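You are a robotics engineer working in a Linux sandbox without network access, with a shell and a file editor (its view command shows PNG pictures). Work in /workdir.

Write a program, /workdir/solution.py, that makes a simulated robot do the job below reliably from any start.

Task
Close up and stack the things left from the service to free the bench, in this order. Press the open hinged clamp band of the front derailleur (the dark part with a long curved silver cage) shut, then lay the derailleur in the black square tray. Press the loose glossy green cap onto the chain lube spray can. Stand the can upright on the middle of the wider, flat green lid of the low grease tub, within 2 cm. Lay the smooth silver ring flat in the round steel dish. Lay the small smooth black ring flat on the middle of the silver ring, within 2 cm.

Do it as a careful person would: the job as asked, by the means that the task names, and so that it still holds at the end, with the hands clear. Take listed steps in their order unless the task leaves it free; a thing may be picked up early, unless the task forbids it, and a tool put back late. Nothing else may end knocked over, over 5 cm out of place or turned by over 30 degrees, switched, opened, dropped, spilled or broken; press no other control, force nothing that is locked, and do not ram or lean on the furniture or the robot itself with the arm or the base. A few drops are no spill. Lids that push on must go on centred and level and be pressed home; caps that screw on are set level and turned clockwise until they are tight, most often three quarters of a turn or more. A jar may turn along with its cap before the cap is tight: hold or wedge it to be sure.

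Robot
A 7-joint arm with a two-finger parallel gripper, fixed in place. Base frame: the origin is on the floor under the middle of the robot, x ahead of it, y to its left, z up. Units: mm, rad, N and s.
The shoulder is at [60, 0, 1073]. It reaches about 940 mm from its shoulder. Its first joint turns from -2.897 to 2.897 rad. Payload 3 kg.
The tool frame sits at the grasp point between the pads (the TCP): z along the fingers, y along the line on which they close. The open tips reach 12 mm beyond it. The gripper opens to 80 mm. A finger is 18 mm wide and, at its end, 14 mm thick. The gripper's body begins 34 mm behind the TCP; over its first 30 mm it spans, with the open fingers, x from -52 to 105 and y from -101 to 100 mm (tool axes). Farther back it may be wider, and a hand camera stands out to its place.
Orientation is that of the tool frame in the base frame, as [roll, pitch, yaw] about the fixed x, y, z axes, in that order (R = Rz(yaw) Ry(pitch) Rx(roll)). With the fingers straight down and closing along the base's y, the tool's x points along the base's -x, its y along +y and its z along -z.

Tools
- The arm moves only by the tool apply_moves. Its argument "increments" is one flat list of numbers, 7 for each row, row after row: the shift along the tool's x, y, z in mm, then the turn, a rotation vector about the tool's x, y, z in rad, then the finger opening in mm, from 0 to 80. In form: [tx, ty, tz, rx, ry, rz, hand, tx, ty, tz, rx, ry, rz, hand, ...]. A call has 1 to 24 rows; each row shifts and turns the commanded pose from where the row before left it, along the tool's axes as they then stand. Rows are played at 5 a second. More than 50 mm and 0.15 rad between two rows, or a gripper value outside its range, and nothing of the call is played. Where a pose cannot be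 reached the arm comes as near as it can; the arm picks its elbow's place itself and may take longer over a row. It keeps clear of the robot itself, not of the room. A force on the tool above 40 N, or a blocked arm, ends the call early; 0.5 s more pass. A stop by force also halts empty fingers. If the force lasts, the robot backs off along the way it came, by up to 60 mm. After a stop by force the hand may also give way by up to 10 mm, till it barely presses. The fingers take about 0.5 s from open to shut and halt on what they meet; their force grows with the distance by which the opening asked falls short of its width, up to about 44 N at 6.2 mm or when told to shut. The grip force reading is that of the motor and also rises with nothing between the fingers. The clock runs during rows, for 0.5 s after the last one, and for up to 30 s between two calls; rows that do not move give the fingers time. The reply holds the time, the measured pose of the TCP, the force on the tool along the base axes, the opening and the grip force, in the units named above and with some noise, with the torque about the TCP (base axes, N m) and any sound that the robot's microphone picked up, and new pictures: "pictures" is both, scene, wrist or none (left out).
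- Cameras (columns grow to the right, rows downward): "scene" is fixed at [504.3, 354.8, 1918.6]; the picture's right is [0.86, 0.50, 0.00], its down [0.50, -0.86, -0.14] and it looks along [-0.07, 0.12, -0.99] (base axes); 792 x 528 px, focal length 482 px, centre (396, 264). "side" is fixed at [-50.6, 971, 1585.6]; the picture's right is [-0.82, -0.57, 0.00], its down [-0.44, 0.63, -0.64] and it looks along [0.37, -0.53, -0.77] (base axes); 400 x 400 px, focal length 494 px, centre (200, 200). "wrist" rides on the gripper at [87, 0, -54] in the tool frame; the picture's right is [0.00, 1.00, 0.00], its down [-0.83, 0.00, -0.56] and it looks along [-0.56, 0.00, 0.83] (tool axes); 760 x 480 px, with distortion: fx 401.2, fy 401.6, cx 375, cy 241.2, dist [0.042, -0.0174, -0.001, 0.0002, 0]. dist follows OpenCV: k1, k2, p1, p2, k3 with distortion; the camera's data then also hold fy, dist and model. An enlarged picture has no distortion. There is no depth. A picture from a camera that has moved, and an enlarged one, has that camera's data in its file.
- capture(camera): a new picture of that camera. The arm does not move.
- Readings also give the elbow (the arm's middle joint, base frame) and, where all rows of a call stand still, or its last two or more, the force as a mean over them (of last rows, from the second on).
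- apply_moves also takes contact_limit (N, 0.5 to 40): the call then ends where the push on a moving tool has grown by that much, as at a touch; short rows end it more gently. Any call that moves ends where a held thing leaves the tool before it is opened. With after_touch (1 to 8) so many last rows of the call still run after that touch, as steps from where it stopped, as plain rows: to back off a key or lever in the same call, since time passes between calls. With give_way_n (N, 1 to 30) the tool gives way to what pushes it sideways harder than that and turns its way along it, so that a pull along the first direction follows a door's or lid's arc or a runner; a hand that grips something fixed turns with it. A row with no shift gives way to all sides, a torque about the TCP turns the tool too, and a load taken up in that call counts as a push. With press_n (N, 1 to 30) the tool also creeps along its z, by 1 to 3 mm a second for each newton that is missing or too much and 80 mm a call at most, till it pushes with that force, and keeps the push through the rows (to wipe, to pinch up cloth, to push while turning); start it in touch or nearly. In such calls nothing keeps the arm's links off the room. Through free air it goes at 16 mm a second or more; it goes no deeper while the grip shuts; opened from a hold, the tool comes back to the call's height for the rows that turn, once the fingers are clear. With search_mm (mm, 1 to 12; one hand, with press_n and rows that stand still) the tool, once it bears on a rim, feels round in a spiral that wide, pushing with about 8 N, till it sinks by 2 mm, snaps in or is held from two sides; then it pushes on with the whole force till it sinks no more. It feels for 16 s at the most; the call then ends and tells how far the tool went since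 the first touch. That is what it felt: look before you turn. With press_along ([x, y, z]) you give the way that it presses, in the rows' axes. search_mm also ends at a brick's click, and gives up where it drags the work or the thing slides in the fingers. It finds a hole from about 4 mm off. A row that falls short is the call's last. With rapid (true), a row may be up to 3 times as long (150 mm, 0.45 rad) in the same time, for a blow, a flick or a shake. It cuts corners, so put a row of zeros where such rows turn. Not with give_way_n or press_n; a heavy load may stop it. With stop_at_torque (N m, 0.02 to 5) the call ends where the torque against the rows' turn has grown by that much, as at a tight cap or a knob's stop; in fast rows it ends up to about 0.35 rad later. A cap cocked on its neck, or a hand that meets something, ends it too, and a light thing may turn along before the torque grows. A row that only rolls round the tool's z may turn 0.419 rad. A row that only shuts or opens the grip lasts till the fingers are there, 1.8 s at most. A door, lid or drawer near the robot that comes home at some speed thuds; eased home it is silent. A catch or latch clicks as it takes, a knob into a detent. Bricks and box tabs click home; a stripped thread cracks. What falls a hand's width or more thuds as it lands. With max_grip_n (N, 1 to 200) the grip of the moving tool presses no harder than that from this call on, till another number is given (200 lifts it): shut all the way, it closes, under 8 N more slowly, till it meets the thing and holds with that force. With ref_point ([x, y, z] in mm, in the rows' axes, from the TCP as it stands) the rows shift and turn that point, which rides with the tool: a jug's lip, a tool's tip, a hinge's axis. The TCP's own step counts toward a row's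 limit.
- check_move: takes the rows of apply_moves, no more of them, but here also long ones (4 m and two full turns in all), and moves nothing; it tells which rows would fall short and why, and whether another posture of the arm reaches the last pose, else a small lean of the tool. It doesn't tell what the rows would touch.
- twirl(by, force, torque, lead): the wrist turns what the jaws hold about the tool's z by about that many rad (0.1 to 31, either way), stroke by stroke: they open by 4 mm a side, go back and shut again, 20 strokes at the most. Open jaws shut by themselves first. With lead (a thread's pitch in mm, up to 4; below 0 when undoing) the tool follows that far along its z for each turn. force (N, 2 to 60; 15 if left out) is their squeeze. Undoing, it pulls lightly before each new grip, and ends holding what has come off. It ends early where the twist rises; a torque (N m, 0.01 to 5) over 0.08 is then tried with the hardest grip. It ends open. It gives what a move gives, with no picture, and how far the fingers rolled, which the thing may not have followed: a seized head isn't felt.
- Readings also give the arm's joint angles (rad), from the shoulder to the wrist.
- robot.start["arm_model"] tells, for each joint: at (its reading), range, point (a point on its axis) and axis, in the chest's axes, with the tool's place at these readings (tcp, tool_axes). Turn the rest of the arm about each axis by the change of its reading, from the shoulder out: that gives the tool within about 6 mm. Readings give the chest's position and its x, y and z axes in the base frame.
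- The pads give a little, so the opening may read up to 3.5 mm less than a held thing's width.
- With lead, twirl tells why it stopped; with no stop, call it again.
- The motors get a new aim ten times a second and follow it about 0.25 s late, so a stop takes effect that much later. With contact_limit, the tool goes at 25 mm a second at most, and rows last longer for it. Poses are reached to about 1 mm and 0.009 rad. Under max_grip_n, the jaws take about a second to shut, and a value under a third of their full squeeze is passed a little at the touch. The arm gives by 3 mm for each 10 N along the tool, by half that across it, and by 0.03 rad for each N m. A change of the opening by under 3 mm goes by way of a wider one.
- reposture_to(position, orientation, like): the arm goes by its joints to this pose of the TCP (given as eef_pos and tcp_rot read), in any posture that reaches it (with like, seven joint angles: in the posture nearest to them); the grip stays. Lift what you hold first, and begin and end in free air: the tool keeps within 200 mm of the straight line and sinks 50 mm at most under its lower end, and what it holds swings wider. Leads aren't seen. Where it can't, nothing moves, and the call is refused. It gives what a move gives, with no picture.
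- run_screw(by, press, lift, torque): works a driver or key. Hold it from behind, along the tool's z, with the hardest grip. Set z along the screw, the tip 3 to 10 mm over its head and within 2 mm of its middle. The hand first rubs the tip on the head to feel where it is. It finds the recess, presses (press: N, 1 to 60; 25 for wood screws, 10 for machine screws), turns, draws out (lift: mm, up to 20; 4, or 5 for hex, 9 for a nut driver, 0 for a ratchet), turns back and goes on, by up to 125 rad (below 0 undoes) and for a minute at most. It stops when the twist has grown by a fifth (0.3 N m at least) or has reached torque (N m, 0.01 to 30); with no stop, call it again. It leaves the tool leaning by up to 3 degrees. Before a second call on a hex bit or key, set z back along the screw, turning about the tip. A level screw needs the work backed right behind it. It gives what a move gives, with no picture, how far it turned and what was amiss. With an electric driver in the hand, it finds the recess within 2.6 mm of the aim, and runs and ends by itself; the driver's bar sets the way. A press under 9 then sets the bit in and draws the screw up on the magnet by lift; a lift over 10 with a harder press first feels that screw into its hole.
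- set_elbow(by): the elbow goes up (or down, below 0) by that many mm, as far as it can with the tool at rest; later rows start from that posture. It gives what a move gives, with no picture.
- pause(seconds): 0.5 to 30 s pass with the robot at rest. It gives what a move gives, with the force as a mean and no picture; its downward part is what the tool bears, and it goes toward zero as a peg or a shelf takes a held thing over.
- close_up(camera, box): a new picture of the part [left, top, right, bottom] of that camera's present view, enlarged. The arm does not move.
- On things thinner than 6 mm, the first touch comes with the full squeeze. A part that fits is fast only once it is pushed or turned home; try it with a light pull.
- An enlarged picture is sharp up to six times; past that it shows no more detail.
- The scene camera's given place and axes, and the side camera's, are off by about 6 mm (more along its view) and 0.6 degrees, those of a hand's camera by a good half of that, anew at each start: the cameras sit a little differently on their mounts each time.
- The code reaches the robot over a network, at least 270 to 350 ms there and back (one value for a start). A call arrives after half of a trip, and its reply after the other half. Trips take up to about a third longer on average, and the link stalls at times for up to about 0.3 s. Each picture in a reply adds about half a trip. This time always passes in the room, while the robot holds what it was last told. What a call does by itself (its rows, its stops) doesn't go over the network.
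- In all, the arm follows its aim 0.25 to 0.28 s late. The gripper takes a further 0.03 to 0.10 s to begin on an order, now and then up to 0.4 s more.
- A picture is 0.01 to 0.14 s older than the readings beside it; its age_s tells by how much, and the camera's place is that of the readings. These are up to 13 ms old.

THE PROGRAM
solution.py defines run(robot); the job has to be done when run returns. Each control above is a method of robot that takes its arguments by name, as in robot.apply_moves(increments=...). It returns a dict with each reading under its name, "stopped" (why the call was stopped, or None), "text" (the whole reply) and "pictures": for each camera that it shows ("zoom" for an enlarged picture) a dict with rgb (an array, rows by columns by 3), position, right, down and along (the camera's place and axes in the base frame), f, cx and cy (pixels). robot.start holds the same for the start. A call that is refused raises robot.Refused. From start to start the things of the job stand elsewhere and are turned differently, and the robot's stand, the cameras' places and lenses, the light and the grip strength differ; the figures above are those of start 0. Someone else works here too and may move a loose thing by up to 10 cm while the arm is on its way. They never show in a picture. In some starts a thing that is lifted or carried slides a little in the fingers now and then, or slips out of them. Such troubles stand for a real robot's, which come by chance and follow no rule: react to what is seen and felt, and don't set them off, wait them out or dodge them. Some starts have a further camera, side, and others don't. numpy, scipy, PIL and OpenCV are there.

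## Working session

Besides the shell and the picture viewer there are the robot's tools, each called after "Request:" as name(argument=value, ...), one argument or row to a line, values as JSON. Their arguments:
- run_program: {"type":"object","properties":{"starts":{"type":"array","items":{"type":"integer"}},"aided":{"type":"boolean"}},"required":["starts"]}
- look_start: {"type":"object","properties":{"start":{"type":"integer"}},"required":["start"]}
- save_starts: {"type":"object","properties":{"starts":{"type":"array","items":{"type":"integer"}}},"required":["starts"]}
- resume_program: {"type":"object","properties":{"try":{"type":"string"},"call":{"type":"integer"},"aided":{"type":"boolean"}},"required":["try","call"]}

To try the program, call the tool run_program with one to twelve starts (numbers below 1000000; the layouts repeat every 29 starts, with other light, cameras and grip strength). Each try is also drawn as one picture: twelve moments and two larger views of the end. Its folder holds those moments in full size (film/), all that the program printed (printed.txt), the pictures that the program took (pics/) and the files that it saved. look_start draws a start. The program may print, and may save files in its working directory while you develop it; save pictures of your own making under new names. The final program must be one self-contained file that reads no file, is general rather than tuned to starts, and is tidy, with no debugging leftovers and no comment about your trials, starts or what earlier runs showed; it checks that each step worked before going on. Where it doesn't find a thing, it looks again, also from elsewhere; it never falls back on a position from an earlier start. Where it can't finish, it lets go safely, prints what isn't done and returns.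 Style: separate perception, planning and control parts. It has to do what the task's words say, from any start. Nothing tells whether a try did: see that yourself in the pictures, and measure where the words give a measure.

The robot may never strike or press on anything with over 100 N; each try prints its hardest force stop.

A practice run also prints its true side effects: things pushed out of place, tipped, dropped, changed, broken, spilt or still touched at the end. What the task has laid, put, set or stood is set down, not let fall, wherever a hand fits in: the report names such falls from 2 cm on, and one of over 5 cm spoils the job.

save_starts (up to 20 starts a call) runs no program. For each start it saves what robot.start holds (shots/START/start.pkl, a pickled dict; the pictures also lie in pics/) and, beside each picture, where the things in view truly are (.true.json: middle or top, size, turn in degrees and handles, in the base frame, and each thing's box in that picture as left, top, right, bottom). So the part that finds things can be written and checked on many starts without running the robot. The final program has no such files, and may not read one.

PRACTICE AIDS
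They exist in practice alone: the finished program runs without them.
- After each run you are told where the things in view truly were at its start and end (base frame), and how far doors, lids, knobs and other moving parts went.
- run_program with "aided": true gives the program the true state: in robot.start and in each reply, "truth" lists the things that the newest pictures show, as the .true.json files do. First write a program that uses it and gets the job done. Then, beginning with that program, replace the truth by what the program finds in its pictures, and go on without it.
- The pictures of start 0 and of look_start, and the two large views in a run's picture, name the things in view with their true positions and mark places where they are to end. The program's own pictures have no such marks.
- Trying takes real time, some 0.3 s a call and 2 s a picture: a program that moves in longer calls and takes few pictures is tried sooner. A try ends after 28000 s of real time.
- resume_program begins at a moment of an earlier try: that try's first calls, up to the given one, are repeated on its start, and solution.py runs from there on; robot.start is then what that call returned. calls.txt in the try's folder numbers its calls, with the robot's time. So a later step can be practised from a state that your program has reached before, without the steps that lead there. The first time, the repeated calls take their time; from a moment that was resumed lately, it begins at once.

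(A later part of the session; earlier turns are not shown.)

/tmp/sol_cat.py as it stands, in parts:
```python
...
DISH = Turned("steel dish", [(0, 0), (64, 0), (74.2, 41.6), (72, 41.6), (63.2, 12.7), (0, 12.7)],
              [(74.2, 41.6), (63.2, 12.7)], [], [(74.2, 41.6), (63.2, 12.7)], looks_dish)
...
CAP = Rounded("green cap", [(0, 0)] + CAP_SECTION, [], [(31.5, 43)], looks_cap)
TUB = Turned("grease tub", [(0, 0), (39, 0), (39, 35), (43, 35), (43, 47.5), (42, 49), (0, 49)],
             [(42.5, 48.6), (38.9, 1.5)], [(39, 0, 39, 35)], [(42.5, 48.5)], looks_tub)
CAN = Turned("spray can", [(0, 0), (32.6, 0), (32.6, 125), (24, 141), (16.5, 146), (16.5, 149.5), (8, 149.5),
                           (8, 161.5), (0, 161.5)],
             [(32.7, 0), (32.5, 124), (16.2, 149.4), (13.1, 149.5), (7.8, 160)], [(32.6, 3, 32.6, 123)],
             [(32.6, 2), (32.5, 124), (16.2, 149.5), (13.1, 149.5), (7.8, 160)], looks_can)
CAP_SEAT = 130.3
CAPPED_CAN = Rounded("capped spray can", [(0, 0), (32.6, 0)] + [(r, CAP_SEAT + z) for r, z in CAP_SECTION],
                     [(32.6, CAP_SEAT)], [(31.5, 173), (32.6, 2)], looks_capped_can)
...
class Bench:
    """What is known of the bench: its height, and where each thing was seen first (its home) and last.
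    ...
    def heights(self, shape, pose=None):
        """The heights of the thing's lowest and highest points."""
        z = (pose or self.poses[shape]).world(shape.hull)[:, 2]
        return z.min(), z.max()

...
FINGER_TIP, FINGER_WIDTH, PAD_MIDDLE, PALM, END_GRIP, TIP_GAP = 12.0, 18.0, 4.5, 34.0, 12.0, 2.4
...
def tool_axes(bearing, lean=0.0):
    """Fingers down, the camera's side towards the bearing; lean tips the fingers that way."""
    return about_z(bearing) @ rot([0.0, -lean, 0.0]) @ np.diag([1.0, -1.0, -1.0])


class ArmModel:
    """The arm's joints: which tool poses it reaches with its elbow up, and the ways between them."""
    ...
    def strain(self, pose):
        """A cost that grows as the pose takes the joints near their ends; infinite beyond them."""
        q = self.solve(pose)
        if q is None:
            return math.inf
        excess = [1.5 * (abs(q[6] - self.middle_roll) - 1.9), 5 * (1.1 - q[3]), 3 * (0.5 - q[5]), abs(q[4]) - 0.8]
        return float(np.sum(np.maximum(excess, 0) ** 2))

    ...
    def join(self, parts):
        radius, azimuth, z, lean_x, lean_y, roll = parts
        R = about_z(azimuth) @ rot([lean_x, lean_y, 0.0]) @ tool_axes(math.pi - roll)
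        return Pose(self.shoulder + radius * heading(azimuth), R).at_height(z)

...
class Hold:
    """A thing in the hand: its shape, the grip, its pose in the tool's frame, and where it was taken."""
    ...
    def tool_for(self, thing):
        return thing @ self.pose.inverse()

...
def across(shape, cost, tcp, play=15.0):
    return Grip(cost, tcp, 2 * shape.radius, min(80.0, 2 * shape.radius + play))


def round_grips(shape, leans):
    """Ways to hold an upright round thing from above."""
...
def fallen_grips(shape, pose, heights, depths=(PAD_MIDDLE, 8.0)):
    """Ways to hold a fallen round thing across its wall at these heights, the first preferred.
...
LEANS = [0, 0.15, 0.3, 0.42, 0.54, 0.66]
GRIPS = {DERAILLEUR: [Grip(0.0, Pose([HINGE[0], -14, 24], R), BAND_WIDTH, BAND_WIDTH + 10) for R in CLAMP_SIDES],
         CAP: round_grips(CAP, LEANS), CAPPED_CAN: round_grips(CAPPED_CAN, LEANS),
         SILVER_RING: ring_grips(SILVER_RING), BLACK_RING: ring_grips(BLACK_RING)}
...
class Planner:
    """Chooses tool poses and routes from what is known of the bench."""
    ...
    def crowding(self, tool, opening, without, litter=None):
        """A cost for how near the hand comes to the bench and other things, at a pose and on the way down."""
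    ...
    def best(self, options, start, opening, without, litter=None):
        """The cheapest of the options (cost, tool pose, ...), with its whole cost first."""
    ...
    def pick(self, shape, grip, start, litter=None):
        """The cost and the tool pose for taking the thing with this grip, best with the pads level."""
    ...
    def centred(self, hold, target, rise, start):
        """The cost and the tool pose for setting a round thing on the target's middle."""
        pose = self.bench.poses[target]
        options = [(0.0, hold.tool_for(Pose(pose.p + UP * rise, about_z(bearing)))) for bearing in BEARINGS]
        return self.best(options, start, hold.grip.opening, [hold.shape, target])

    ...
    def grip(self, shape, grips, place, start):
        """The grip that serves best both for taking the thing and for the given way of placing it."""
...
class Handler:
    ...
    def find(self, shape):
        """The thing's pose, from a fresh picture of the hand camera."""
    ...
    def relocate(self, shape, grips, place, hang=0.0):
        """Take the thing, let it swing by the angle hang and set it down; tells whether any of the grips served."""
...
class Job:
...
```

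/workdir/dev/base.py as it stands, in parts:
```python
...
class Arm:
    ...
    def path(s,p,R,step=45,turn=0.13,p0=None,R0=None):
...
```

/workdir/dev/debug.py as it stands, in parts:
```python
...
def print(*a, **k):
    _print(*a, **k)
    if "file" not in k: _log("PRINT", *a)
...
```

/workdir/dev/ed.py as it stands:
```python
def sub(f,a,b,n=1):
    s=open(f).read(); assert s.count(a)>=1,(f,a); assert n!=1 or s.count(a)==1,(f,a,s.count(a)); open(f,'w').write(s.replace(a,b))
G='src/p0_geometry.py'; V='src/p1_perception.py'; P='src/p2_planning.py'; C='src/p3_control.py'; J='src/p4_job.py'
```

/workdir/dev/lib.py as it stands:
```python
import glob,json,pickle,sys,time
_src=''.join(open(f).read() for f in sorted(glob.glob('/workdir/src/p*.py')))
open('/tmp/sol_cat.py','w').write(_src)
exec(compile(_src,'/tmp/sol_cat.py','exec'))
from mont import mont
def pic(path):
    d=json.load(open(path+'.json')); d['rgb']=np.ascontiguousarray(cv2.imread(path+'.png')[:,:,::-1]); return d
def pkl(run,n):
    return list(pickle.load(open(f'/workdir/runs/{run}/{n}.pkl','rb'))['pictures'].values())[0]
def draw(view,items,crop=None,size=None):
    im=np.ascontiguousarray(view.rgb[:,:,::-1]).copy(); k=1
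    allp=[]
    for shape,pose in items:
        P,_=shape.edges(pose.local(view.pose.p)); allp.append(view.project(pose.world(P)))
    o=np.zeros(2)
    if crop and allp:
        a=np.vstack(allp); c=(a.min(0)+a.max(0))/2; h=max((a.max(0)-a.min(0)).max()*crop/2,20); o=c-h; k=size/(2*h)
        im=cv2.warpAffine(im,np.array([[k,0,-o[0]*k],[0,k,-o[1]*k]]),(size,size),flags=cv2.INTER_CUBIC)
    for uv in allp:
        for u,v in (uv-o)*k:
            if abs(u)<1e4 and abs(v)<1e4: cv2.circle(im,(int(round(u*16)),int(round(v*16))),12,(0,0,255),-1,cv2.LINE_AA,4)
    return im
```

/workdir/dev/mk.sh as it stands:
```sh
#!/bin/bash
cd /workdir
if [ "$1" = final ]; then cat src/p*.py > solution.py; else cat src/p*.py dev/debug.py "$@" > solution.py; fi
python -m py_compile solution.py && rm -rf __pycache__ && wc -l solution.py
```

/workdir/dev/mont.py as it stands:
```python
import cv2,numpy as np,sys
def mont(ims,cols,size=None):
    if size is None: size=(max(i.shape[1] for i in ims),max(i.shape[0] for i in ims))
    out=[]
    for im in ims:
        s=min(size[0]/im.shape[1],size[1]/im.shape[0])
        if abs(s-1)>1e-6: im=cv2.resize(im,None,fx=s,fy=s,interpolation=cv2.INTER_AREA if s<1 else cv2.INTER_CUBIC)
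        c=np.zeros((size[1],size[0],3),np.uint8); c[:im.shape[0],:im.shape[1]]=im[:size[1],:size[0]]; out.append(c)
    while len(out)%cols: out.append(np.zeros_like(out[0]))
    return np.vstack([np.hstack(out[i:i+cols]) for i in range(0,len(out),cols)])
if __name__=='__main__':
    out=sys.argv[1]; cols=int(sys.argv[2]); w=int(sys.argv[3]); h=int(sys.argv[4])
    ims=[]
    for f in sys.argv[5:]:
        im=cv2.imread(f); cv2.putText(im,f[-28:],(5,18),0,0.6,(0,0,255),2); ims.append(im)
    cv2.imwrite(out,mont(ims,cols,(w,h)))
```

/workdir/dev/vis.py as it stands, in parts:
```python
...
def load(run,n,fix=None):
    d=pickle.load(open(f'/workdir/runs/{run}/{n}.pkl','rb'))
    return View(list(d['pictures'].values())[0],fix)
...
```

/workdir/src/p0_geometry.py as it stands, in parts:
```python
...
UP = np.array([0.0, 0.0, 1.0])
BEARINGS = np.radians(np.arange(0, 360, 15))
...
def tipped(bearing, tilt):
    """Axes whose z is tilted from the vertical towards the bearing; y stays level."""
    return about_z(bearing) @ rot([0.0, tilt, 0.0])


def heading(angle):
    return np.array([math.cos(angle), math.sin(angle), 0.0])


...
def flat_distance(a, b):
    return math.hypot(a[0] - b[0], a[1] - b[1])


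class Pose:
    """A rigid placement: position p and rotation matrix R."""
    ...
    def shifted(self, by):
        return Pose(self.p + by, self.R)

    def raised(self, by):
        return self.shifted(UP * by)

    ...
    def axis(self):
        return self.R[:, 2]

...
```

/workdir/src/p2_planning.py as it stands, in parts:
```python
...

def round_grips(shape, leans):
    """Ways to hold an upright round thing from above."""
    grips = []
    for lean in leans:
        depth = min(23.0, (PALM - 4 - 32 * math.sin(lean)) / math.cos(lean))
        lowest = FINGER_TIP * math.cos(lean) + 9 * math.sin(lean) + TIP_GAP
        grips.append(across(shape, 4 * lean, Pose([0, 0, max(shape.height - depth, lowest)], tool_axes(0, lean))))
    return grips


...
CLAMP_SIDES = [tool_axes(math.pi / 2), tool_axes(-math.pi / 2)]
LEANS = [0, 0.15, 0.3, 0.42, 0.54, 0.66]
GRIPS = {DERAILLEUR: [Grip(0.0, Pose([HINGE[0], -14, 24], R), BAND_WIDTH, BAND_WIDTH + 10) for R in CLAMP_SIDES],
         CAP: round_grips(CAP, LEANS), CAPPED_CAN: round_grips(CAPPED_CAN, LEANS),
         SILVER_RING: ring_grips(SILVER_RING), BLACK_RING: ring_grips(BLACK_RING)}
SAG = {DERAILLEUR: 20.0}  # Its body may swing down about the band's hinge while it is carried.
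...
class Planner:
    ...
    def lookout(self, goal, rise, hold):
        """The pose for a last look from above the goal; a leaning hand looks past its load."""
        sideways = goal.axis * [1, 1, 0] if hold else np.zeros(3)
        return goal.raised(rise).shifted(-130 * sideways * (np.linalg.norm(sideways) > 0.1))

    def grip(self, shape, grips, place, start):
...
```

```bash
cd /workdir && N=30 python dev/sum.py 055_start26 055_start10 055_start16 | cut -c1-200
```

```text
== 055_start26
#44    160 seen spray can [693.4 610.5 759.3] yaw 0 tilt 0 match 0.65 share 1.00 err [1.4 2.5]
#60    190 #60 apply 3 t160 [565.5 398.9 971.2] F [-0.4 -0.3 -0.6] op 79.6 heard: thud | HELD true-tool [-106 8 156] true-belief [-7 -9 -178] tilt 0/2
#62    191 PRINT press the cap onto the can: deliberate slip at height 212
#70    230 LOCATED green cap [559.4 388.9 782.3] tilt 0 stands match [0.97 0.95] base 195 true [559.0, 389.0, 783.0] tilt 0
#73    241 seen spray can [691.8 607.4 759.3] yaw 0 tilt 0 match 0.65 share 1.00 err [-0.2 -0.6]
#125   332 #125 apply 12 t325 [618.5 421.5 991.2] F [0.0 -0.8 -0.2] op 79.9 heard: thud | HELD true-tool [-178 -92 113] true-belief [-73 91 -116] tilt 90/1
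#125   332 TRUTH-MOVED lid [482.0, 548.0, 793.0] 60.0 tilt 90 was [692.0, 608.0, 984.0]
#127   333 PRINT stand the can on the grease tub: deliberate slip at height 232
#137   383 LOCATED capped spray can [544.0 512.4 793.1] tilt 90 match [0.78 0.81] base 381 true [545.0, 512.0, 793.0] tilt 90
#137   385 seen capped spray can [613.8 471.4 793.7] yaw -30 tilt 90 match 0.81 share 1.00 err [68.8 -40.6]
#143   403 seen capped spray can [613.4 471.3 793.7] yaw -30 tilt 90 match 0.86 share 0.49 err [68.4 -40.7]
#151   447 LOCATED capped spray can [544.2 512.2 793.0] tilt 90 match [0.85 0.81] base 356 true [545.0, 512.0, 793.0] tilt 90
#155   467 seen capped spray can [615.4 470.0 793.5] yaw -30 tilt 90 match 0.85 share 0.73 err [70.4 -42.0]
#163   480 #163 apply 24 t477 [472.1 554.1 945.3] F [0.1 -0.2 -3.6] op 64.8 | HELD true-tool [-58 1 73] true-belief [-76 43 -89] tilt 1/90
#166   486 #166 apply 3 t484 [472.0 554.1 982.6] F [0.4 -0.2 -4.2] op 64.1 | HELD true-tool [-59 -0 73] true-belief [-2 2 -6] tilt 1/0
#196   526 #196 apply 13 t551 [618.2 410.5 994.5] F [0.5 0.2 -1.0] op 80.1 heard: thud, thud | HELD true-tool [-821 -130 478] true-belief [-359 133 -796] tilt 101/0
#197   528 #197 pause 0 t554 [618.2 410.5 994.6] F [0.1 0.1 -0.8] op 80.1 heard: thud | HELD true-tool [-1025 105 423] true-belief [-552 -103 -879] tilt 90/0
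#198   529 #198 apply 3 t556 [618.2 410.5 994.6] F [-0.1 0.2 -0.6] op 0.0 | HELD true-tool [-1032 118 418] true-belief [-561 -116 -879] tilt 90/0
#198   529 PRINT stand the can on the grease tub: deliberate slip at height 235
#215   558 #215 set_e 0 t601 [549.0 492.6 1024.7] F [1.1 0.1 0.9] op 0.0 out of reach, approached as far as the arm can: row 1
#223   586 NOT located capped spray can true [56.0, 295.0, 33.0] tilt 90
#247   662 #247 set_e 0 t716 [488.4 -518.2 1024.1] F [-0.1 -0.2 0.1] op 0.0 out of reach, approached as far as the arm can: row 1
#266   721 #266 set_e 0 t780 [489.3 -518.6 1027.8] F [0.6 0.6 -0.3] op 0.0 out of reach, approached as far as the arm can: row 1
#310   780 #310 set_e 0 t883 [521.1 -560.4 1030.4] F [-0.7 -0.4 0.0] op 0.0 out of reach, approached as far as the arm can: row 1
#321   792 #321 set_e 0 t909 [234.2 701.7 1021.6] F [0.6 -0.4 0.3] op 0.0 out of reach, approached as far as the arm can: row 1
#331   804 #331 set_e 0 t933 [74.9 -443.7 1026.1] F [0.3 -0.2 -0.1] op 0.0 out of reach, approached as far as the arm can: row 1
#342   816 #342 set_e 0 t962 [12.2 724.2 1025.1] F [0.8 0.1 0.5] op 0.0 out of reach, approached as far as the arm can: row 1
#350   826 #350 set_e 0 t988 [100.7 -724.8 1023.2] F [0.6 -0.1 -0.1] op 0.0 out of reach, approached as far as the arm can: row 1
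#353   828 PRINT Stopping: the capped spray can was not found
#355   829 PRINT Not done: stand the can on the grease tub
== 055_start10
#57    179 #57 apply 8 t162 [123.0 738.9 966.7] F [-1.4 0.5 0.9] op 79.4 heard: thud | HELD true-tool [-118 29 148] true-belief [-14 -51 -177] tilt 0/6
#59    181 PRINT press the cap onto the can: deliberate slip at height 207
#66    226 LOCATED green cap [109.0 686.8 782.3] tilt 0 stands match [0.97 0.96] base 255 true [108.0, 687.0, 783.0] tilt 0
#121   327 #121 apply 7 t326 [166.2 740.1 990.3] F [0.1 -0.9 0.7] op 79.8 | HELD true-tool [-16 -37 107] true-belief [-11 55 -20] tilt 2/0
#121   327 TRUTH-MOVED lid [156.0, 797.0, 963.0] 87.0 tilt 2 was [142.0, 855.0, 984.0]
#122   329 #122 pause 0 t329 [166.5 740.0 990.3] F [0.8 0.2 0.0] op 79.8 | HELD true-tool [-16 -43 108] true-belief [-17 58 -21] tilt 4/0
#122   329 TRUTH-MOVED lid [146.0, 803.0, 962.0] 87.0 tilt 4 was [156.0, 797.0, 963.0]
#123   330 #123 apply 3 t331 [166.2 739.9 989.9] F [0.1 -0.2 -0.2] op 0.0 heard: thud | HELD true-tool [-117 -142 161] true-belief [-132 55 -118] tilt 90/0
#123   330 TRUTH-MOVED lid [-38.0, 808.0, 793.0] 80.0 tilt 90 was [146.0, 803.0, 962.0]
#123   330 PRINT stand the can on the grease tub: deliberate slip at height 231
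#138   388 LOCATED capped spray can [32.9 791.8 792.2] tilt 90 match [0.85 0.90] base 389 true [33.0, 792.0, 793.0] tilt 90
#138   389 seen capped spray can [113.0 777.9 791.9] yaw 170 tilt 90 match 0.88 share 1.00 err [80.0 -14.1]
#144   403 seen capped spray can [112.9 777.5 791.9] yaw 170 tilt 90 match 0.88 share 1.00 err [79.9 -14.5]
#147   426 seen capped spray can [112.5 778.6 791.9] yaw 170 tilt 90 match 0.70 share 0.80 err [79.5 -13.4]
#152   434 TRUTH-MOVED lid [-38.0, 806.0, 808.0] 80.0 tilt 90 was [-38.0, 806.0, 793.0]
#153   435 TRUTH-MOVED lid [-39.0, 805.0, 846.0] 80.0 tilt 90 was [-38.0, 806.0, 808.0]
#154   437 TRUTH-MOVED lid [44.0, 671.0, 845.0] 37.0 tilt 90 was [-39.0, 805.0, 846.0]
#155   438 TRUTH-MOVED lid [44.0, 670.0, 828.0] 36.0 tilt 90 was [44.0, 671.0, 845.0]
#156   439 TRUTH-MOVED lid [44.0, 670.0, 821.0] 37.0 tilt 91 was [44.0, 670.0, 828.0]
#157   440 TRUTH-MOVED lid [44.0, 671.0, 814.0] 37.0 tilt 90 was [44.0, 670.0, 821.0]
#160   446 TRUTH-MOVED lid [44.0, 670.0, 793.0] 37.0 tilt 90 was [44.0, 669.0, 814.0]
#173   481 LOCATED capped spray can [86.2 611.4 791.5] tilt 90 match [0.90 0.89] base 335 true [86.0, 611.0, 793.0] tilt 90
#177   496 seen capped spray can [134.9 545.8 790.8] yaw 127 tilt 90 match 0.91 share 0.67 err [48.9 -65.2]
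#183   503 #183 apply 3 t516 [36.1 678.9 811.1] F [-0.3 0.3 -1.2] op 64.6 | HELD true-tool [70 -1 47] true-belief [0 1 -8] tilt 85/90
#184   506 #184 apply 24 t521 [36.0 678.2 945.6] F [0.1 -0.9 -3.7] op 64.6 | HELD true-tool [-21 -0 88] true-belief [-39 53 -84] tilt 14/90
#187   511 #187 apply 3 t528 [35.8 678.3 991.1] F [0.0 -0.6 -3.4] op 64.3 | HELD true-tool [-22 -0 87] true-belief [10 -13 -1] tilt 13/0
#188   515 #188 apply 24 t533 [136.9 848.9 989.7] F [0.3 0.1 -1.8] op 64.3 | HELD true-tool [-22 1 87] true-belief [6 15 -2] tilt 12/2
#189   516 #189 apply 3 t534 [141.0 853.2 989.5] F [-0.2 0.3 -2.9] op 64.3 | HELD true-tool [-21 0 88] true-belief [4 16 -2] tilt 13/0
#215   552 #215 apply 6 t594 [148.2 795.1 994.0] F [-0.1 0.5 -1.3] op 79.6 | HELD true-tool [-55 -28 150] true-belief [2 56 -71] tilt 0/1
#215   552 TRUTH-MOVED lid [148.0, 849.0, 913.0] 147.0 tilt 0 was [149.0, 886.0, 983.0]
== 055_start16
#30    134 #30 set_e 0 t96 [701.7 248.4 1024.3] F [0.3 -0.2 -0.1] op 80.0 out of reach, approached as far as the arm can: row 1
#57    189 #57 apply 19 t164 [106.7 667.4 960.2] F [-0.8 -0.6 -0.4] op 80.1 heard: thud | HELD true-tool [8 -16 176] true-belief [7 -4 -179] tilt 0/10
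#59    192 PRINT press the cap onto the can: deliberate slip at height 200
#65    220 LOCATED green cap [114.1 665.0 783.5] tilt 0 stands match [0.90 0.96] base 166 true [114.0, 665.0, 783.0] tilt 0
#65    224 seen spray can [85.1 793.9 760.5] yaw 0 tilt 0 match 0.69 share 1.00 err [-0.9 0.9]
#117   314 #117 apply 6 t308 [156.8 732.8 983.1] F [0.4 0.9 -1.2] op 79.9 | HELD true-tool [-19 -52 141] true-belief [-38 36 -69] tilt 0/0
#117   314 TRUTH-MOVED lid [118.0, 769.0, 913.0] 29.0 tilt 0 was [85.0, 794.0, 984.0]
#119   315 PRINT stand the can on the grease tub: deliberate slip at height 223
#127   339 LOCATED capped spray can [118.3 769.3 841.5] tilt 0 stands match [0.93 0.83] base 211 true [118.0, 769.0, 841.0] tilt 0
#139   364 #139 apply 4 t370 [171.7 734.9 985.7] F [0.5 -0.7 0.7] op 79.5 | HELD true-tool [25 46 145] true-belief [-44 27 -72] tilt 0/0
#139   364 TRUTH-MOVED lid [127.0, 762.0, 913.0] 29.0 tilt 0 was [118.0, 770.0, 983.0]
#141   366 PRINT stand the can on the grease tub: deliberate slip at height 225
#150   400 LOCATED capped spray can [127.3 761.8 841.5] tilt 0 stands match [0.94 0.81] base 151 true [127.0, 762.0, 841.0] tilt 0
```

```bash
cd /workdir && python - <<'E'
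import sys; sys.path.insert(0,'dev')
from ed import *
sub(P,'''def round_grips(shape, leans):
    """Ways to hold an upright round thing from above."""
    grips = []
    for lean in leans:
        depth = min(23.0, (PALM - 4 - 32 * math.sin(lean)) / math.cos(lean))
        lowest = FINGER_TIP * math.cos(lean) + 9 * math.sin(lean) + TIP_GAP
        grips.append(across(shape, 4 * lean, Pose([0, 0, max(shape.height - depth, lowest)], tool_axes(0, lean))))
    return grips
''','''def round_grips(shape, leans, deepest=23.0, cost=0.0):
    """Ways to hold an upright round thing from above."""
    grips = []
    for lean in leans:
        sine, cosine = abs(math.sin(lean)), math.cos(lean)
        depth = min(deepest, (PALM - 4 - 32 * sine) / cosine)
        height = max(shape.height - depth, FINGER_TIP * cosine + 9 * sine + TIP_GAP)
        grips.append(across(shape, cost + 4 * abs(lean), Pose(UP * height, tool_axes(0, lean))))
    return grips
''')
sub(P,'''LEANS = [0, 0.15, 0.3, 0.42, 0.54, 0.66]
''','''LEANS = [0, 0.15, 0.3, 0.42, 0.54, 0.66]
LEANS_BESIDE_CAN = [-0.42, -0.3, -0.15, 0.78, 0.9]
''')
sub(P,'''         CAP: round_grips(CAP, LEANS), CAPPED_CAN: round_grips(CAPPED_CAN, LEANS),
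''','''         CAP: round_grips(CAP, LEANS) + round_grips(CAP, LEANS_BESIDE_CAN, 7.0, 3.0),
         CAPPED_CAN: round_grips(CAPPED_CAN, LEANS),
''')
sub(P,'''        """The pose for a last look from above the goal; a leaning hand looks past its load."""
        sideways = goal.axis * [1, 1, 0] if hold else np.zeros(3)
        return goal.raised(rise).shifted(-130 * sideways * (np.linalg.norm(sideways) > 0.1))
''','''        """The pose for a last look from above the goal; with its camera side raised, the hand looks past its load."""
        back = 130 if hold and goal.R[2, 0] > 0.1 else 0
        return goal.raised(rise).shifted(-back * goal.axis * [1, 1, 0])
''')
E
cd dev; cat > t62.py <<'E'
from lib import *
st=pickle.load(open('/workdir/shots/20/start.pkl','rb')); M=ArmModel(st)
start=Pose([300,400,1025],tool_axes(0))
for can in ([92,771,760],[142,856,760]):
  B=Bench(); B.poses={CAN:Pose(can)}; B.homes[CAP]=Pose([262,460,760]); Pl=Planner(M,B)
  for d in (68,76,84,90,100):
    out=[]
    for b in (-1.6,-0.8,0.0,0.8,1.6):
        pose=B.poses[CAP]=B.poses[CAN].shifted(d*heading(b)); t=time.time()
        g=Pl.grip(CAP,GRIPS[CAP],lambda h:Pl.centred(h,CAN,CAP_SEAT,start),start); k='D'
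        out.append('z%.0f ax%.2f %.1f %.1f'%(g.tcp.p[2],g.tcp.R[2,0],Pl.pick(CAP,g,start)[0],Pl.centred(Hold(CAP,g),CAN,CAP_SEAT,start)[0]) if g else 'none')
    print(d,' | '.join(out),flush=True)
E
timeout 500 python t62.py
```

```text
68 z39 ax-0.41 11.4 0.1 | z39 ax0.78 5.1 0.1 | z39 ax0.78 7.7 0.1 | none | none
76 z39 ax-0.41 4.3 0.1 | z39 ax-0.41 2.4 0.1 | z39 ax-0.41 3.8 0.1 | none | none
84 z39 ax-0.30 2.7 0.2 | z39 ax-0.41 0.9 0.1 | z39 ax-0.41 2.4 0.1 | none | none
90 z39 ax-0.30 1.7 0.2 | z39 ax-0.41 0.4 0.1 | z39 ax-0.41 1.7 0.1 | none | none
100 z23 ax0.00 1.8 0.9 | z23 ax0.00 1.7 0.9 | z39 ax-0.41 0.5 0.1 | none | none
68 z39 ax-0.41 8.5 1.7 | z39 ax0.78 4.9 0.2 | none | none | none
76 z39 ax-0.41 2.9 1.7 | z39 ax-0.41 2.7 1.7 | none | none | none
84 z39 ax-0.41 1.5 1.7 | z39 ax-0.41 1.0 1.7 | none | none | none
90 z39 ax-0.41 1.0 1.7 | z39 ax-0.41 0.4 1.7 | none | none | none
100 z39 ax-0.41 0.6 1.7 | z39 ax-0.41 0.2 1.7 | none | none | none
```

```bash
cd /workdir && cat > dev/x_flip.py <<'E'

# ---- development: turn the cap upside down first (in starts whose can is far from it), then do its step
_work = Job.attempt; _FLIPPED = []
def _attempt(job, step):
    h = job.handler
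    if not _FLIPPED and flat_distance(h.bench.poses[CAP].p, h.bench.poses[CAN].p) > 130:
        _FLIPPED.append(1)
        for target, height in ((1.2, 34), (2.72, 12)):
            pose = h.find(CAP)
            def place(hold):
                options = []
                for bearing in BEARINGS:
                    thing = Pose(h.bench.homes[CAP].p + UP * 23, tipped(bearing, target)) @ Pose(-UP * 23)
                    tool = hold.tool_for(thing.raised(h.bench.height - h.bench.heights(CAP, thing)[0]))
                    if tool.axis[2] < -0.6: options.append((0.0, tool))
                return h.planner.best(options, h.arm.pose, 80, [CAP])
            print("flip", target, h.relocate(CAP, fallen_grips(CAP, pose, [height]), place))
    _work(job, step)
Job.attempt = _attempt
_init = Job.__init__
def _init2(job, robot):
    _init(job, robot); job.steps = [job.steps[k] for k in [2]]
Job.__init__ = _init2
E
dev/mk.sh dev/x_flip.py
```

```text
2116 solution.py
```

Request:
run_program(
  starts=[13,27,21,2],
  aided=true,
)

```text
start 13: the program ran to its end; ended at 185 s after 73 calls; force stops 0; side effects: none; picture: runs/056_start13/film.png
truly, at the start (base frame, mm): derailleur clamp band middle [514.0, 440.0, 798.0], turned to 100.0 degrees (shut 0.0, open 100.0); front derailleur middle [558.0, 445.0, 778.0], turned -45.0 degrees; gear tray top [753.0, 405.0, 763.0], turned -43.0 degrees; chain lube can middle [92.0, 771.0, 841.0], turned 29.0 degrees; grease tub lid middle [237.0, 817.0, 802.0], turned -45.0 degrees; headset cup middle [523.0, 559.0, 766.0], turned 39.0 degrees; parts dish top [362.0, 657.0, 774.0], turned -19.0 degrees; headset spacer middle [474.0, 477.0, 765.0], turned 13.0 degrees; lid middle [155.0, 707.0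, 783.0], turned -45.0 degrees
truly, at the end (base frame, mm): derailleur clamp band middle [514.0, 440.0, 798.0], turned to 100.0 degrees (shut 0.0, open 100.0); front derailleur middle [558.0, 445.0, 778.0], turned -45.0 degrees; gear tray top [753.0, 405.0, 763.0], turned -43.0 degrees; chain lube can middle [91.0, 771.0, 841.0], turned 29.0 degrees; grease tub lid middle [237.0, 817.0, 802.0], turned -45.0 degrees; headset cup middle [523.0, 559.0, 766.0], turned 39.0 degrees; parts dish top [362.0, 657.0, 774.0], turned -19.0 degrees; headset spacer middle [474.0, 477.0, 765.0], turned 13.0 degrees; lid middle [91.0, 771.0, 913.0], turned -45.0 degrees; grease tub middle [237.0, 817.0, 782.0], turned -45.0 degrees; steel parts dish middle [362.0, 657.0, 781.0], turned -19.0 degrees; bell lever middle [218.0, 1021.0, 777.0], turned to -0.0 degrees (shut 0.0, open 20.0); tyre lever middle [343.0, 926.0, 764.0], turned 39.0 degrees; tyre lever middle [321.0, 956.0, 764.0], turned 46.0 degrees; tyre lever middle [300.0, 987.0, 764.0], turned 53.0 degrees; bicycle bell middle [239.0, 1067.0, 782.0], turned -25.0 degrees
truly, parts that move: derailleur clamp band turns from 0 (shut) to 100 (open) degrees: 100 at the start, 100 to 100 on the way, 100 at the end; derailleur cage slides from 0 (shut) to 12 (open) mm: -0 at the start, -0 to -0 on the way, -0 at the end; derailleur cable arm turns from 0 (shut) to 25 (open) degrees: -0 at the start, -0 to -0 on the way, -0 at the end; left pedal spindle turns from 0 (shut) to 360 (open) degrees: -0 at the start, -0 to -0 on the way, -0 at the end; bell lever turns from 0 (shut) to 20 (open) degrees: -0 at the start, -0 to -0 on the way, -0 at the end
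All steps are done.

start 27: the program ran to its end; ended at 182 s after 76 calls; force stops 0; side effects: none; picture: runs/056_start27/film.png
truly, at the start (base frame, mm): derailleur clamp band middle [557.0, 464.0, 798.0], turned to 100.0 degrees (shut 0.0, open 100.0); front derailleur middle [513.0, 467.0, 778.0], turned 125.0 degrees; gear tray top [730.0, 352.0, 763.0], turned -64.0 degrees; chain lube can middle [75.0, 752.0, 841.0], turned -54.0 degrees; grease tub lid middle [201.0, 781.0, 802.0], turned -45.0 degrees; headset cup middle [416.0, 544.0, 766.0], turned 69.0 degrees; parts dish top [297.0, 649.0, 774.0], turned 133.0 degrees; headset spacer middle [378.0, 432.0, 765.0], turned -124.0 degrees; lid middle [120.0, 672.0, 783.0], turned -45.0 degrees
truly, at the end (base frame, mm): derailleur clamp band middle [557.0, 464.0, 798.0], turned to 100.0 degrees (shut 0.0, open 100.0); front derailleur middle [513.0, 467.0, 778.0], turned 125.0 degrees; gear tray top [730.0, 352.0, 763.0], turned -64.0 degrees; chain lube can middle [74.0, 753.0, 841.0], turned -54.0 degrees; grease tub lid middle [201.0, 781.0, 802.0], turned -45.0 degrees; headset cup middle [416.0, 544.0, 766.0], turned 69.0 degrees; parts dish top [297.0, 649.0, 774.0], turned 133.0 degrees; headset spacer middle [378.0, 432.0, 765.0], turned -124.0 degrees; lid middle [74.0, 753.0, 913.0], turned -45.0 degrees; grease tub middle [201.0, 781.0, 782.0], turned -45.0 degrees; steel parts dish middle [297.0, 649.0, 781.0], turned 133.0 degrees; bell lever middle [182.0, 986.0, 777.0], turned to -0.0 degrees (shut 0.0, open 20.0); tyre lever middle [286.0, 921.0, 764.0], turned 46.0 degrees; tyre lever middle [308.0, 891.0, 764.0], turned 39.0 degrees; tyre lever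 middle [264.0, 951.0, 764.0], turned 53.0 degrees; bicycle bell middle [204.0, 1031.0, 782.0], turned -25.0 degrees
truly, parts that move: derailleur clamp band turns from 0 (shut) to 100 (open) degrees: 100 at the start, 100 to 100 on the way, 100 at the end; derailleur cable arm turns from 0 (shut) to 25 (open) degrees: -0 at the start, -0 to -0 on the way, -0 at the end; derailleur cage slides from 0 (shut) to 12 (open) mm: -0 at the start, -0 to -0 on the way, -0 at the end; left pedal spindle turns from 0 (shut) to 360 (open) degrees: -0 at the start, -0 to -0 on the way, -0 at the end; bell lever turns from 0 (shut) to 20 (open) degrees: -0 at the start, -0 to -0 on the way, -0 at the end; kickstand foot slides from 0 (shut) to 40 (open) mm: 0 at the start, 0 to 0 on the way, 0 at the end
All steps are done.

start 21: the program ran to its end; ended at 3704 s after 1237 calls; force stops 0; side effects: none; picture: runs/056_start21/film.png
truly, at the start (base frame, mm): derailleur clamp band middle [636.0, 207.0, 798.0], turned to 100.0 degrees (shut 0.0, open 100.0); front derailleur middle [679.0, 216.0, 778.0], turned -40.0 degrees; gear tray top [857.0, 174.0, 763.0], turned 125.0 degrees; chain lube can middle [108.0, 746.0, 841.0], turned 31.0 degrees; grease tub lid middle [343.0, 569.0, 802.0], turned -45.0 degrees; headset cup middle [550.0, 337.0, 766.0], turned -132.0 degrees; parts dish top [392.0, 392.0, 774.0], turned -141.0 degrees; headset spacer middle [580.0, 146.0, 765.0], turned 4.0 degrees; derailleur cage middle [695.0, 183.0, 802.0], slid to -0.0 (shut 0.0, open 12.0)
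truly, at the end (base frame, mm): derailleur clamp band middle [636.0, 207.0, 798.0], turned to 100.0 degrees (shut 0.0, open 100.0); front derailleur middle [679.0, 216.0, 778.0], turned -40.0 degrees; gear tray top [857.0, 174.0, 763.0], turned 125.0 degrees; chain lube can middle [108.0, 746.0, 841.0], turned 31.0 degrees; grease tub lid middle [343.0, 569.0, 802.0], turned -45.0 degrees; headset cup middle [550.0, 337.0, 766.0], turned -132.0 degrees; parts dish top [392.0, 392.0, 774.0], turned -141.0 degrees; headset spacer middle [580.0, 146.0, 765.0], turned 4.0 degrees; lid middle [224.0, 488.0, 783.0], turned -66.0 degrees; grease tub middle [343.0, 569.0, 782.0], turned -45.0 degrees; steel parts dish middle [392.0, 392.0, 781.0], turned -141.0 degrees; bell lever middle [324.0, 773.0, 777.0], turned to -0.0 degrees (shut 0.0, open 20.0); tyre lever middle [450.0, 679.0, 764.0], turned 39.0 degrees
truly, parts that move: derailleur clamp band turns from 0 (shut) to 100 (open) degrees: 100 at the start, 100 to 100 on the way, 100 at the end; derailleur cage slides from 0 (shut) to 12 (open) mm: -0 at the start, -0 to -0 on the way, -0 at the end; derailleur cable arm turns from 0 (shut) to 25 (open) degrees: -0 at the start, -0 to -0 on the way, -0 at the end; left pedal spindle turns from 0 (shut) to 360 (open) degrees: -0 at the start, -0 to -0 on the way, -0 at the end; bell lever turns from 0 (shut) to 20 (open) degrees: -0 at the start, -0 to -0 on the way, -0 at the end; lamp key slides from 0 (shut) to 2 (open) mm: -0 at the start, -0 to -0 on the way, -0 at the end; kickstand foot slides from 0 (shut) to 40 (open) mm: 0 at the start, 0 to 0 on the way, 0 at the end
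flip 1.2 True
flip 2.72 True
press the cap onto the can: the arm cannot both take and place the green cap
press the cap onto the can: the arm cannot both take and place the green cap
press the cap onto the can: the arm cannot both take and place the green cap
press the cap onto the can: the arm cannot both take and place the green cap
press the cap onto the can: the arm cannot both take and place the green cap
press the cap onto the can: the arm cannot both take and place the green cap
Not done: press the cap onto the can

start 2: the program ran to its end; ended at 511 s after 201 calls; force stops 0; side effects: none; picture: runs/056_start2/film.png
truly, at the start (base frame, mm): derailleur clamp band middle [518.0, -469.0, 798.0], turned to 100.0 degrees (shut 0.0, open 100.0); front derailleur middle [510.0, -513.0, 778.0], turned -153.0 degrees; gear tray top [443.0, -692.0, 763.0], turned 127.0 degrees; chain lube can middle [946.0, 64.0, 841.0], turned 96.0 degrees; grease tub lid middle [817.0, -166.0, 802.0], turned -135.0 degrees; headset cup middle [600.0, -425.0, 766.0], turned 5.0 degrees; parts dish top [610.0, -233.0, 774.0], turned -119.0 degrees; headset spacer middle [478.0, -400.0, 765.0], turned 24.0 degrees; lid middle [707.0, -85.0, 783.0], turned -135.0 degrees
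truly, at the end (base frame, mm): derailleur clamp band middle [518.0, -469.0, 798.0], turned to 100.0 degrees (shut 0.0, open 100.0); front derailleur middle [510.0, -513.0, 778.0], turned -153.0 degrees; gear tray top [443.0, -692.0, 763.0], turned 127.0 degrees; chain lube can middle [945.0, 64.0, 841.0], turned 97.0 degrees; grease tub lid middle [817.0, -166.0, 802.0], turned -135.0 degrees; headset cup middle [600.0, -425.0, 766.0], turned 5.0 degrees; parts dish top [610.0, -233.0, 774.0], turned -119.0 degrees; headset spacer middle [478.0, -400.0, 765.0], turned 24.0 degrees; lid middle [945.0, 64.0, 913.0], turned -81.0 degrees; grease tub middle [817.0, -166.0, 782.0], turned -135.0 degrees; bell lever middle [1021.0, -147.0, 777.0], turned to -0.0 degrees (shut 0.0, open 20.0); bicycle bell middle [1067.0, -169.0, 782.0], turned -115.0 degrees; tyre lever middle [986.0, -229.0, 764.0], turned -37.0 degrees; bicycle lamp middle [1134.0, -87.0, 774.0], turned 150.0 degrees; lamp key middle [1156.0, -77.0, 790.0], slid to -0.0 (shut 0.0, open 2.0); tyre lever middle [956.0, -251.0, 764.0], turned -44.0 degrees
truly, parts that move: derailleur clamp band turns from 0 (shut) to 100 (open) degrees: 100 at the start, 100 to 100 on the way, 100 at the end; derailleur cage slides from 0 (shut) to 12 (open) mm: -0 at the start, -0 to -0 on the way, -0 at the end; derailleur cable arm turns from 0 (shut) to 25 (open) degrees: -0 at the start, -0 to -0 on the way, -0 at the end; left pedal spindle turns from 0 (shut) to 360 (open) degrees: -0 at the start, -0 to -0 on the way, -0 at the end; bell lever turns from 0 (shut) to 20 (open) degrees: -0 at the start, -0 to -0 on the way, -0 at the end; lamp key slides from 0 (shut) to 2 (open) mm: -0 at the start, -0 to -0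 on the way, -0 at the end; kickstand foot slides from 0 (shut) to 40 (open) mm: 0 at the start, 0 to 0 on the way, 0 at the end
flip 1.2 True
flip 2.72 True
All steps are done.
```

```bash
cd /workdir; grep -n "grip green" runs/056_start21/log.txt | head -5; n=$(grep -n "grip green" runs/056_start21/log.txt | sed -n 3p | cut -d: -f1); sed -n "$n,$((n+32))p" runs/056_start21/log.txt | sed 's/q \[[^]]*\]//' | cut -c1-190; echo;  n=$(grep -n "grip green" runs/056_start2/log.txt | sed -n 3p | cut -d: -f1); sed -n "$n,$((n+32))p" runs/056_start2/log.txt | sed 's/q \[[^]]*\]//' | cut -c1-190
```

```text
71:  129    grip green cap 36 ('[-3.5 0.0 36.9]', 'rel 0.88', 'w 65')
110:  182    grip green cap 22 ('[-2.9 0.0 8.5]', 'rel 2.45', 'w 65')
154:  251    grip green cap 66 ('[-3.5 0.0 9.2]', 'rel 2.25', 'w 65')
191:  317    grip green cap 66 ('[-3.5 0.0 9.1]', 'rel 2.26', 'w 65')
228:  385    grip green cap 66 ('[-3.5 0.0 9.2]', 'rel 2.26', 'w 65')
  251    grip green cap 66 ('[-3.5 0.0 9.2]', 'rel 2.25', 'w 65')
  251    plan 0.70 the green cap [492.12 1.19 794.79 -0.87 0.17 -1.39]
  257 #116 apply 13  t315 [245.1 456.8 1024.1] F [-0.2 0.1 -0.7] op 80.1   
  258 #117 apply 11  t318 [245.0 454.6 850.6] F [0.0 0.2 0.4] op 80.1   
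  259 #118 capture wrist eef [245.0 454.6 850.6]
  260    seen green cap [246.9 455.1 804.0] yaw 42 tilt 179 match 0.99 share 0.77 err [-1.1 1.1]
  261 #119 apply  7 7.0 t322 [242.3 457.2 819.9] F [-0.3 0.3 0.2] op 80.1   
  262 #120 apply  1 7.0 t323 [245.1 456.9 822.1] F [0.2 -0.3 0.5] op 80.1   
  262 #121 apply  1 7.0 t324 [242.6 457.3 820.7] F [-0.3 -0.4 -0.4] op 80.1   
  263 #122 apply  9 6.0 t327 [245.2 457.6 795.9] F [0.1 -0.6 0.5] op 80.1   
  264 #123 apply  3  t330 [245.2 457.6 795.9] F [-0.6 0.0 -0.1] op 65.8   
  265 #124 apply  3  t331 [245.2 457.5 795.8] F [-1.0 -0.4 0.5] op 65.3   
  266 #125 apply  6  t333 [245.3 458.3 810.2] F [-0.6 0.2 -0.1] op 65.3   | HELD true-tool [-7 -0 12] true-belief [2 -1 2] tilt 180/179
  267    plan 15.23 a place for the green cap [500.91 1.13 806.01 0.18 -0.01 -1.49]
  268 #126 apply  4  t336 [245.9 458.2 857.7] F [1.1 0.4 0.0] op 65.3   | HELD true-tool [-7 -0 11] true-belief [1 -1 2] tilt 180/179
  270 #127 apply 13  t340 [271.4 453.6 860.2] F [-0.7 0.0 0.0] op 65.3   | HELD true-tool [-8 -1 12] true-belief [2 -1 -1] tilt 119/119
  271 #128 apply  2  t341 [271.2 453.0 836.4] F [0.3 0.7 0.1] op 65.3   | HELD true-tool [-8 -0 12] true-belief [2 -1 -1] tilt 119/119
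  272 #129 apply  2 7.0 t342 [272.5 454.4 827.2] F [0.2 -0.3 -1.5] op 65.3   | HELD true-tool [-8 0 12] true-belief [2 -1 -1] tilt 119/119
  273 #130 apply  1 7.0 t343 [271.2 454.3 828.2] F [0.8 -0.2 -0.2] op 65.3   | HELD true-tool [-7 -0 12] true-belief [2 -1 -1] tilt 119/119
  275 #131 apply 24 4.0 t347 [271.7 454.3 808.4] F [-0.3 0.0 -0.1] op 65.3  touch | HELD true-tool [-8 0 12] true-belief [1 -1 -1] tilt 119/119
  275 #132 apply  3  t349 [271.6 454.3 808.4] F [-0.6 0.7 0.1] op 65.9   | HELD true-tool [-8 0 12] true-belief [2 -1 -1] tilt 119/119
  276 #133 apply 10 6.0 t350 [271.9 454.2 808.3] F [-0.2 -0.2 1.0] op 65.9  touch | HELD true-tool [-7 -0 12] true-belief [2 -1 -1] tilt 119/119
  277 #134 apply  3  t352 [271.0 454.2 808.4] F [0.4 -0.4 0.1] op 79.9   
  277       TRUTH-MOVED lid [220.0, 492.0, 783.0] 50.0 tilt 180 was [264.0, 459.0, 798.0]
  278 #135 apply  6  t354 [271.8 455.1 838.0] F [0.0 0.1 0.7] op 79.9   
  278 #136 apply  2  t355 [271.5 454.8 877.2] F [-0.2 0.9 0.2] op 79.9   
  280 #137 capture wrist eef [271.5 454.8 877.2]
  286    leads green cap [217 495]1.91 [254 477]1.23 [254 478]1.22
  289 #138 apply  6  t365 [271.0 454.8 1024.8] F [0.5 -0.2 -0.7] op 79.9   
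  289 #139 repos  0  t366 [271.1 455.0 1024.5] F [0.4 0.2 0.1] op 79.9   
  291 #140 apply 24  t372 [150.7 475.6 1025.2] F [-0.7 0.4 0.4] op 79.9   
  292 #141 apply  3  t373 [145.8 474.2 1024.9] F [-0.3 0.1 0.9] op 79.9   
  292 #142 repos  0  t375 [146.0 474.0 1024.8] F [0.4 -0.5 0.4] op 79.9   

  229    grip green cap 66 ('[-3.5 0.0 9.2]', 'rel 2.25', 'w 65')
  229    plan 0.60 the green cap [641.93 -0.11 794.33 -0.87 0.12 -1.43]
  236 #106 apply 18  t281 [698.0 -69.2 1023.5] F [0.7 0.1 0.0] op 79.5   
  236 #107 repos  0  t283 [697.5 -69.2 1023.8] F [0.1 -0.6 0.3] op 79.5   
  237 #108 apply 11  t286 [697.9 -69.6 850.3] F [-0.5 -0.6 -0.3] op 79.5   
  238 #109 capture wrist eef [697.9 -69.6 850.3]
  239    seen green cap [698.0 -72.4 803.5] yaw -104 tilt 180 match 0.98 share 0.77 err [-0.0 -0.4]
  240 #110 apply  7 7.0 t290 [697.8 -69.5 820.2] F [0.1 0.6 -0.4] op 79.5   
  241 #111 apply  1 7.0 t291 [700.3 -69.2 820.4] F [0.5 0.3 0.8] op 79.5   
  241 #112 apply  1 7.0 t292 [699.4 -68.5 820.9] F [0.0 0.6 0.4] op 79.5   
  242 #113 apply  9 6.0 t294 [698.1 -68.8 794.9] F [0.3 -0.3 0.0] op 79.5   
  243 #114 apply  3  t297 [698.0 -68.5 795.0] F [0.2 -0.1 -0.2] op 65.7   
  244 #115 apply  3  t298 [698.0 -68.5 795.0] F [-0.4 0.1 -0.7] op 65.1   
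  245 #116 apply  6  t300 [698.3 -67.6 809.3] F [-0.2 0.0 -0.6] op 65.1   | HELD true-tool [-7 0 11] true-belief [-0 0 2] tilt 180/180
  245    plan 13.81 a place for the green cap [643.20 -0.12 804.15 -0.21 -0.26 0.67]
  247 #117 apply  4  t302 [697.8 -67.3 857.7] F [-0.2 -0.1 -0.2] op 65.1   | HELD true-tool [-7 -0 10] true-belief [0 -0 3] tilt 179/180
  250 #118 apply 24  t308 [699.4 -77.1 857.2] F [1.0 0.1 -1.0] op 65.1   | HELD true-tool [-7 0 11] true-belief [-1 2 0] tilt 111/110
  251 #119 apply  3  t310 [699.2 -77.2 857.0] F [1.3 -0.1 0.2] op 65.1   | HELD true-tool [-7 -1 11] true-belief [-2 1 0] tilt 110/110
  251 #120 apply  2  t311 [698.0 -75.9 835.1] F [-0.8 -0.4 -0.7] op 65.1   | HELD true-tool [-7 -0 11] true-belief [-2 2 0] tilt 111/110
  252 #121 apply  3 7.0 t312 [699.9 -77.8 826.9] F [-0.9 0.1 0.0] op 65.1   | HELD true-tool [-7 -0 11] true-belief [-2 2 1] tilt 111/110
  253 #122 apply  1 7.0 t313 [698.2 -76.9 825.8] F [-0.4 0.0 -0.2] op 65.1   | HELD true-tool [-7 -0 11] true-belief [-2 2 1] tilt 110/110
  255 #123 apply 24 4.0 t317 [699.4 -76.5 805.4] F [0.1 -0.4 1.3] op 65.1  touch | HELD true-tool [-6 -0 10] true-belief [-2 2 1] tilt 110/110
  255 #124 apply  3  t318 [699.3 -76.7 805.5] F [0.5 0.1 0.6] op 65.8   | HELD true-tool [-7 -0 10] true-belief [-2 1 1] tilt 110/110
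  256 #125 apply 10 6.0 t320 [698.5 -76.5 804.8] F [0.0 -0.6 0.7] op 65.6  touch | HELD true-tool [-7 0 11] true-belief [-1 1 1] tilt 108/110
  257 #126 apply  3  t322 [698.6 -76.5 804.8] F [0.4 0.0 0.1] op 79.6   
  257       truth lid [698.0, -66.0, 793.0] -134.0 tilt 90 was [706.0, -84.0, 797.0]
  258 #127 apply  6  t324 [698.1 -77.2 834.9] F [0.5 -0.5 0.0] op 79.6   
  258 #128 apply  2  t325 [698.8 -76.7 874.1] F [-0.9 0.7 -0.5] op 79.6   
  259 #129 capture wrist eef [698.8 -76.7 874.1]
  262    leads green cap [681 -50]1.42 [681 -50]1.42
  263 #130 apply  6  t330 [696.9 -77.3 1026.4] F [-0.7 -0.5 0.5] op 79.6   
  265 #131 apply 24  t336 [735.3 -102.0 1024.2] F [0.6 0.0 0.7] op 79.6   
  265 #132 apply 12  t339 [747.9 -112.4 1023.3] F [-0.5 0.5 0.4] op 79.6   
```

```bash
cd /workdir/dev && cat > t63.py <<'E'
from lib import *
st=pickle.load(open('/workdir/shots/21/start.pkl','rb')); M=ArmModel(st)
start=Pose([300,400,1025],tool_axes(0))
B=Bench(); B.poses={CAN:Pose([108,746,760]),TUB:Pose([343,569,760]),DISH:Pose([392,392,760])}; B.homes[CAP]=Pose([262,460,760]); Pl=Planner(M,B)
pose=B.poses[CAP]=Pose([219,490,806],tipped(1.0,math.pi-0.01)); shape=CAP
for g in fallen_grips(CAP,pose,[12],[PAD_MIDDLE]):
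    pk=Pl.pick(CAP,g,start)[0]
    if pk>50: continue
    hold=Hold(CAP,g); out=[]
    for short in (0,0.2,0.35,0.5):
        best=(99,)
        for bearing in BEARINGS:
            thing = Pose([262,460,783], tipped(bearing, math.pi/2 + short)) @ Pose(-UP * shape.height / 2)
            tool = hold.tool_for(thing.raised(B.height - B.heights(shape, thing)[0]))
            if tool.axis[2]>-0.6: continue
            c=(Pl.crowding(tool,80,[CAP]),M.strain(tool)); 
            if sum(c)<best[0]: best=(sum(c),*c,tool.R[2,0])
        out.append(np.round(best,1).tolist())
    print(g.tcp.p.round(),'camup %.2f'%(pose@g.tcp).R[2,0],'pick %.1f'%pk,out)
E
timeout 300 python t63.py
```

```text
[-3.  0.  9.] camup 0.77 pick 0.5 [[99], [4.7, 3.2, 1.5, -0.5], [1.8, 0.0, 1.8, -0.3], [0.4, 0.3, 0.1, -0.2]]
[-3.  0.  8.] camup 0.61 pick 0.2 [[99], [99], [4.7, 3.2, 1.5, -0.5], [2.8, 0.0, 2.8, -0.4]]
[-2.  0.  8.] camup -0.43 pick 2.2 [[99], [0.2, 0.1, 0.0, 0.8], [0.1, 0.1, 0.0, 0.7], [0.0, 0.0, 0.0, 0.6]]
[-2.  0.  8.] camup 0.43 pick 0.2 [[99], [99], [99], [5.0, 3.6, 1.4, -0.6]]
[-1.  0.  8.] camup -0.22 pick 1.4 [[99], [99], [99], [0.1, 0.0, 0.0, 0.7]]
[-1.  0.  8.] camup 0.22 pick 0.2 [[99], [99], [99], [99]]
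[-0.  0.  8.] camup -0.00 pick 0.3 [[99], [99], [99], [99]]
[-0.  0.  8.] camup 0.00 pick 0.3 [[99], [99], [99], [99]]
[1. 0. 8.] camup 0.22 pick 0.2 [[99], [99], [99], [99]]
[ 1. -0.  8.] camup -0.22 pick 1.3 [[99], [99], [99], [99]]
[2. 0. 8.] camup 0.43 pick 0.1 [[99], [99], [99], [99]]
[ 2. -0.  8.] camup -0.43 pick 2.1 [[99], [99], [99], [99]]
[3. 0. 8.] camup 0.61 pick 0.2 [[99], [99], [99], [99]]
[3. 0. 9.] camup 0.77 pick 0.3 [[99], [99], [99], [99]]
```

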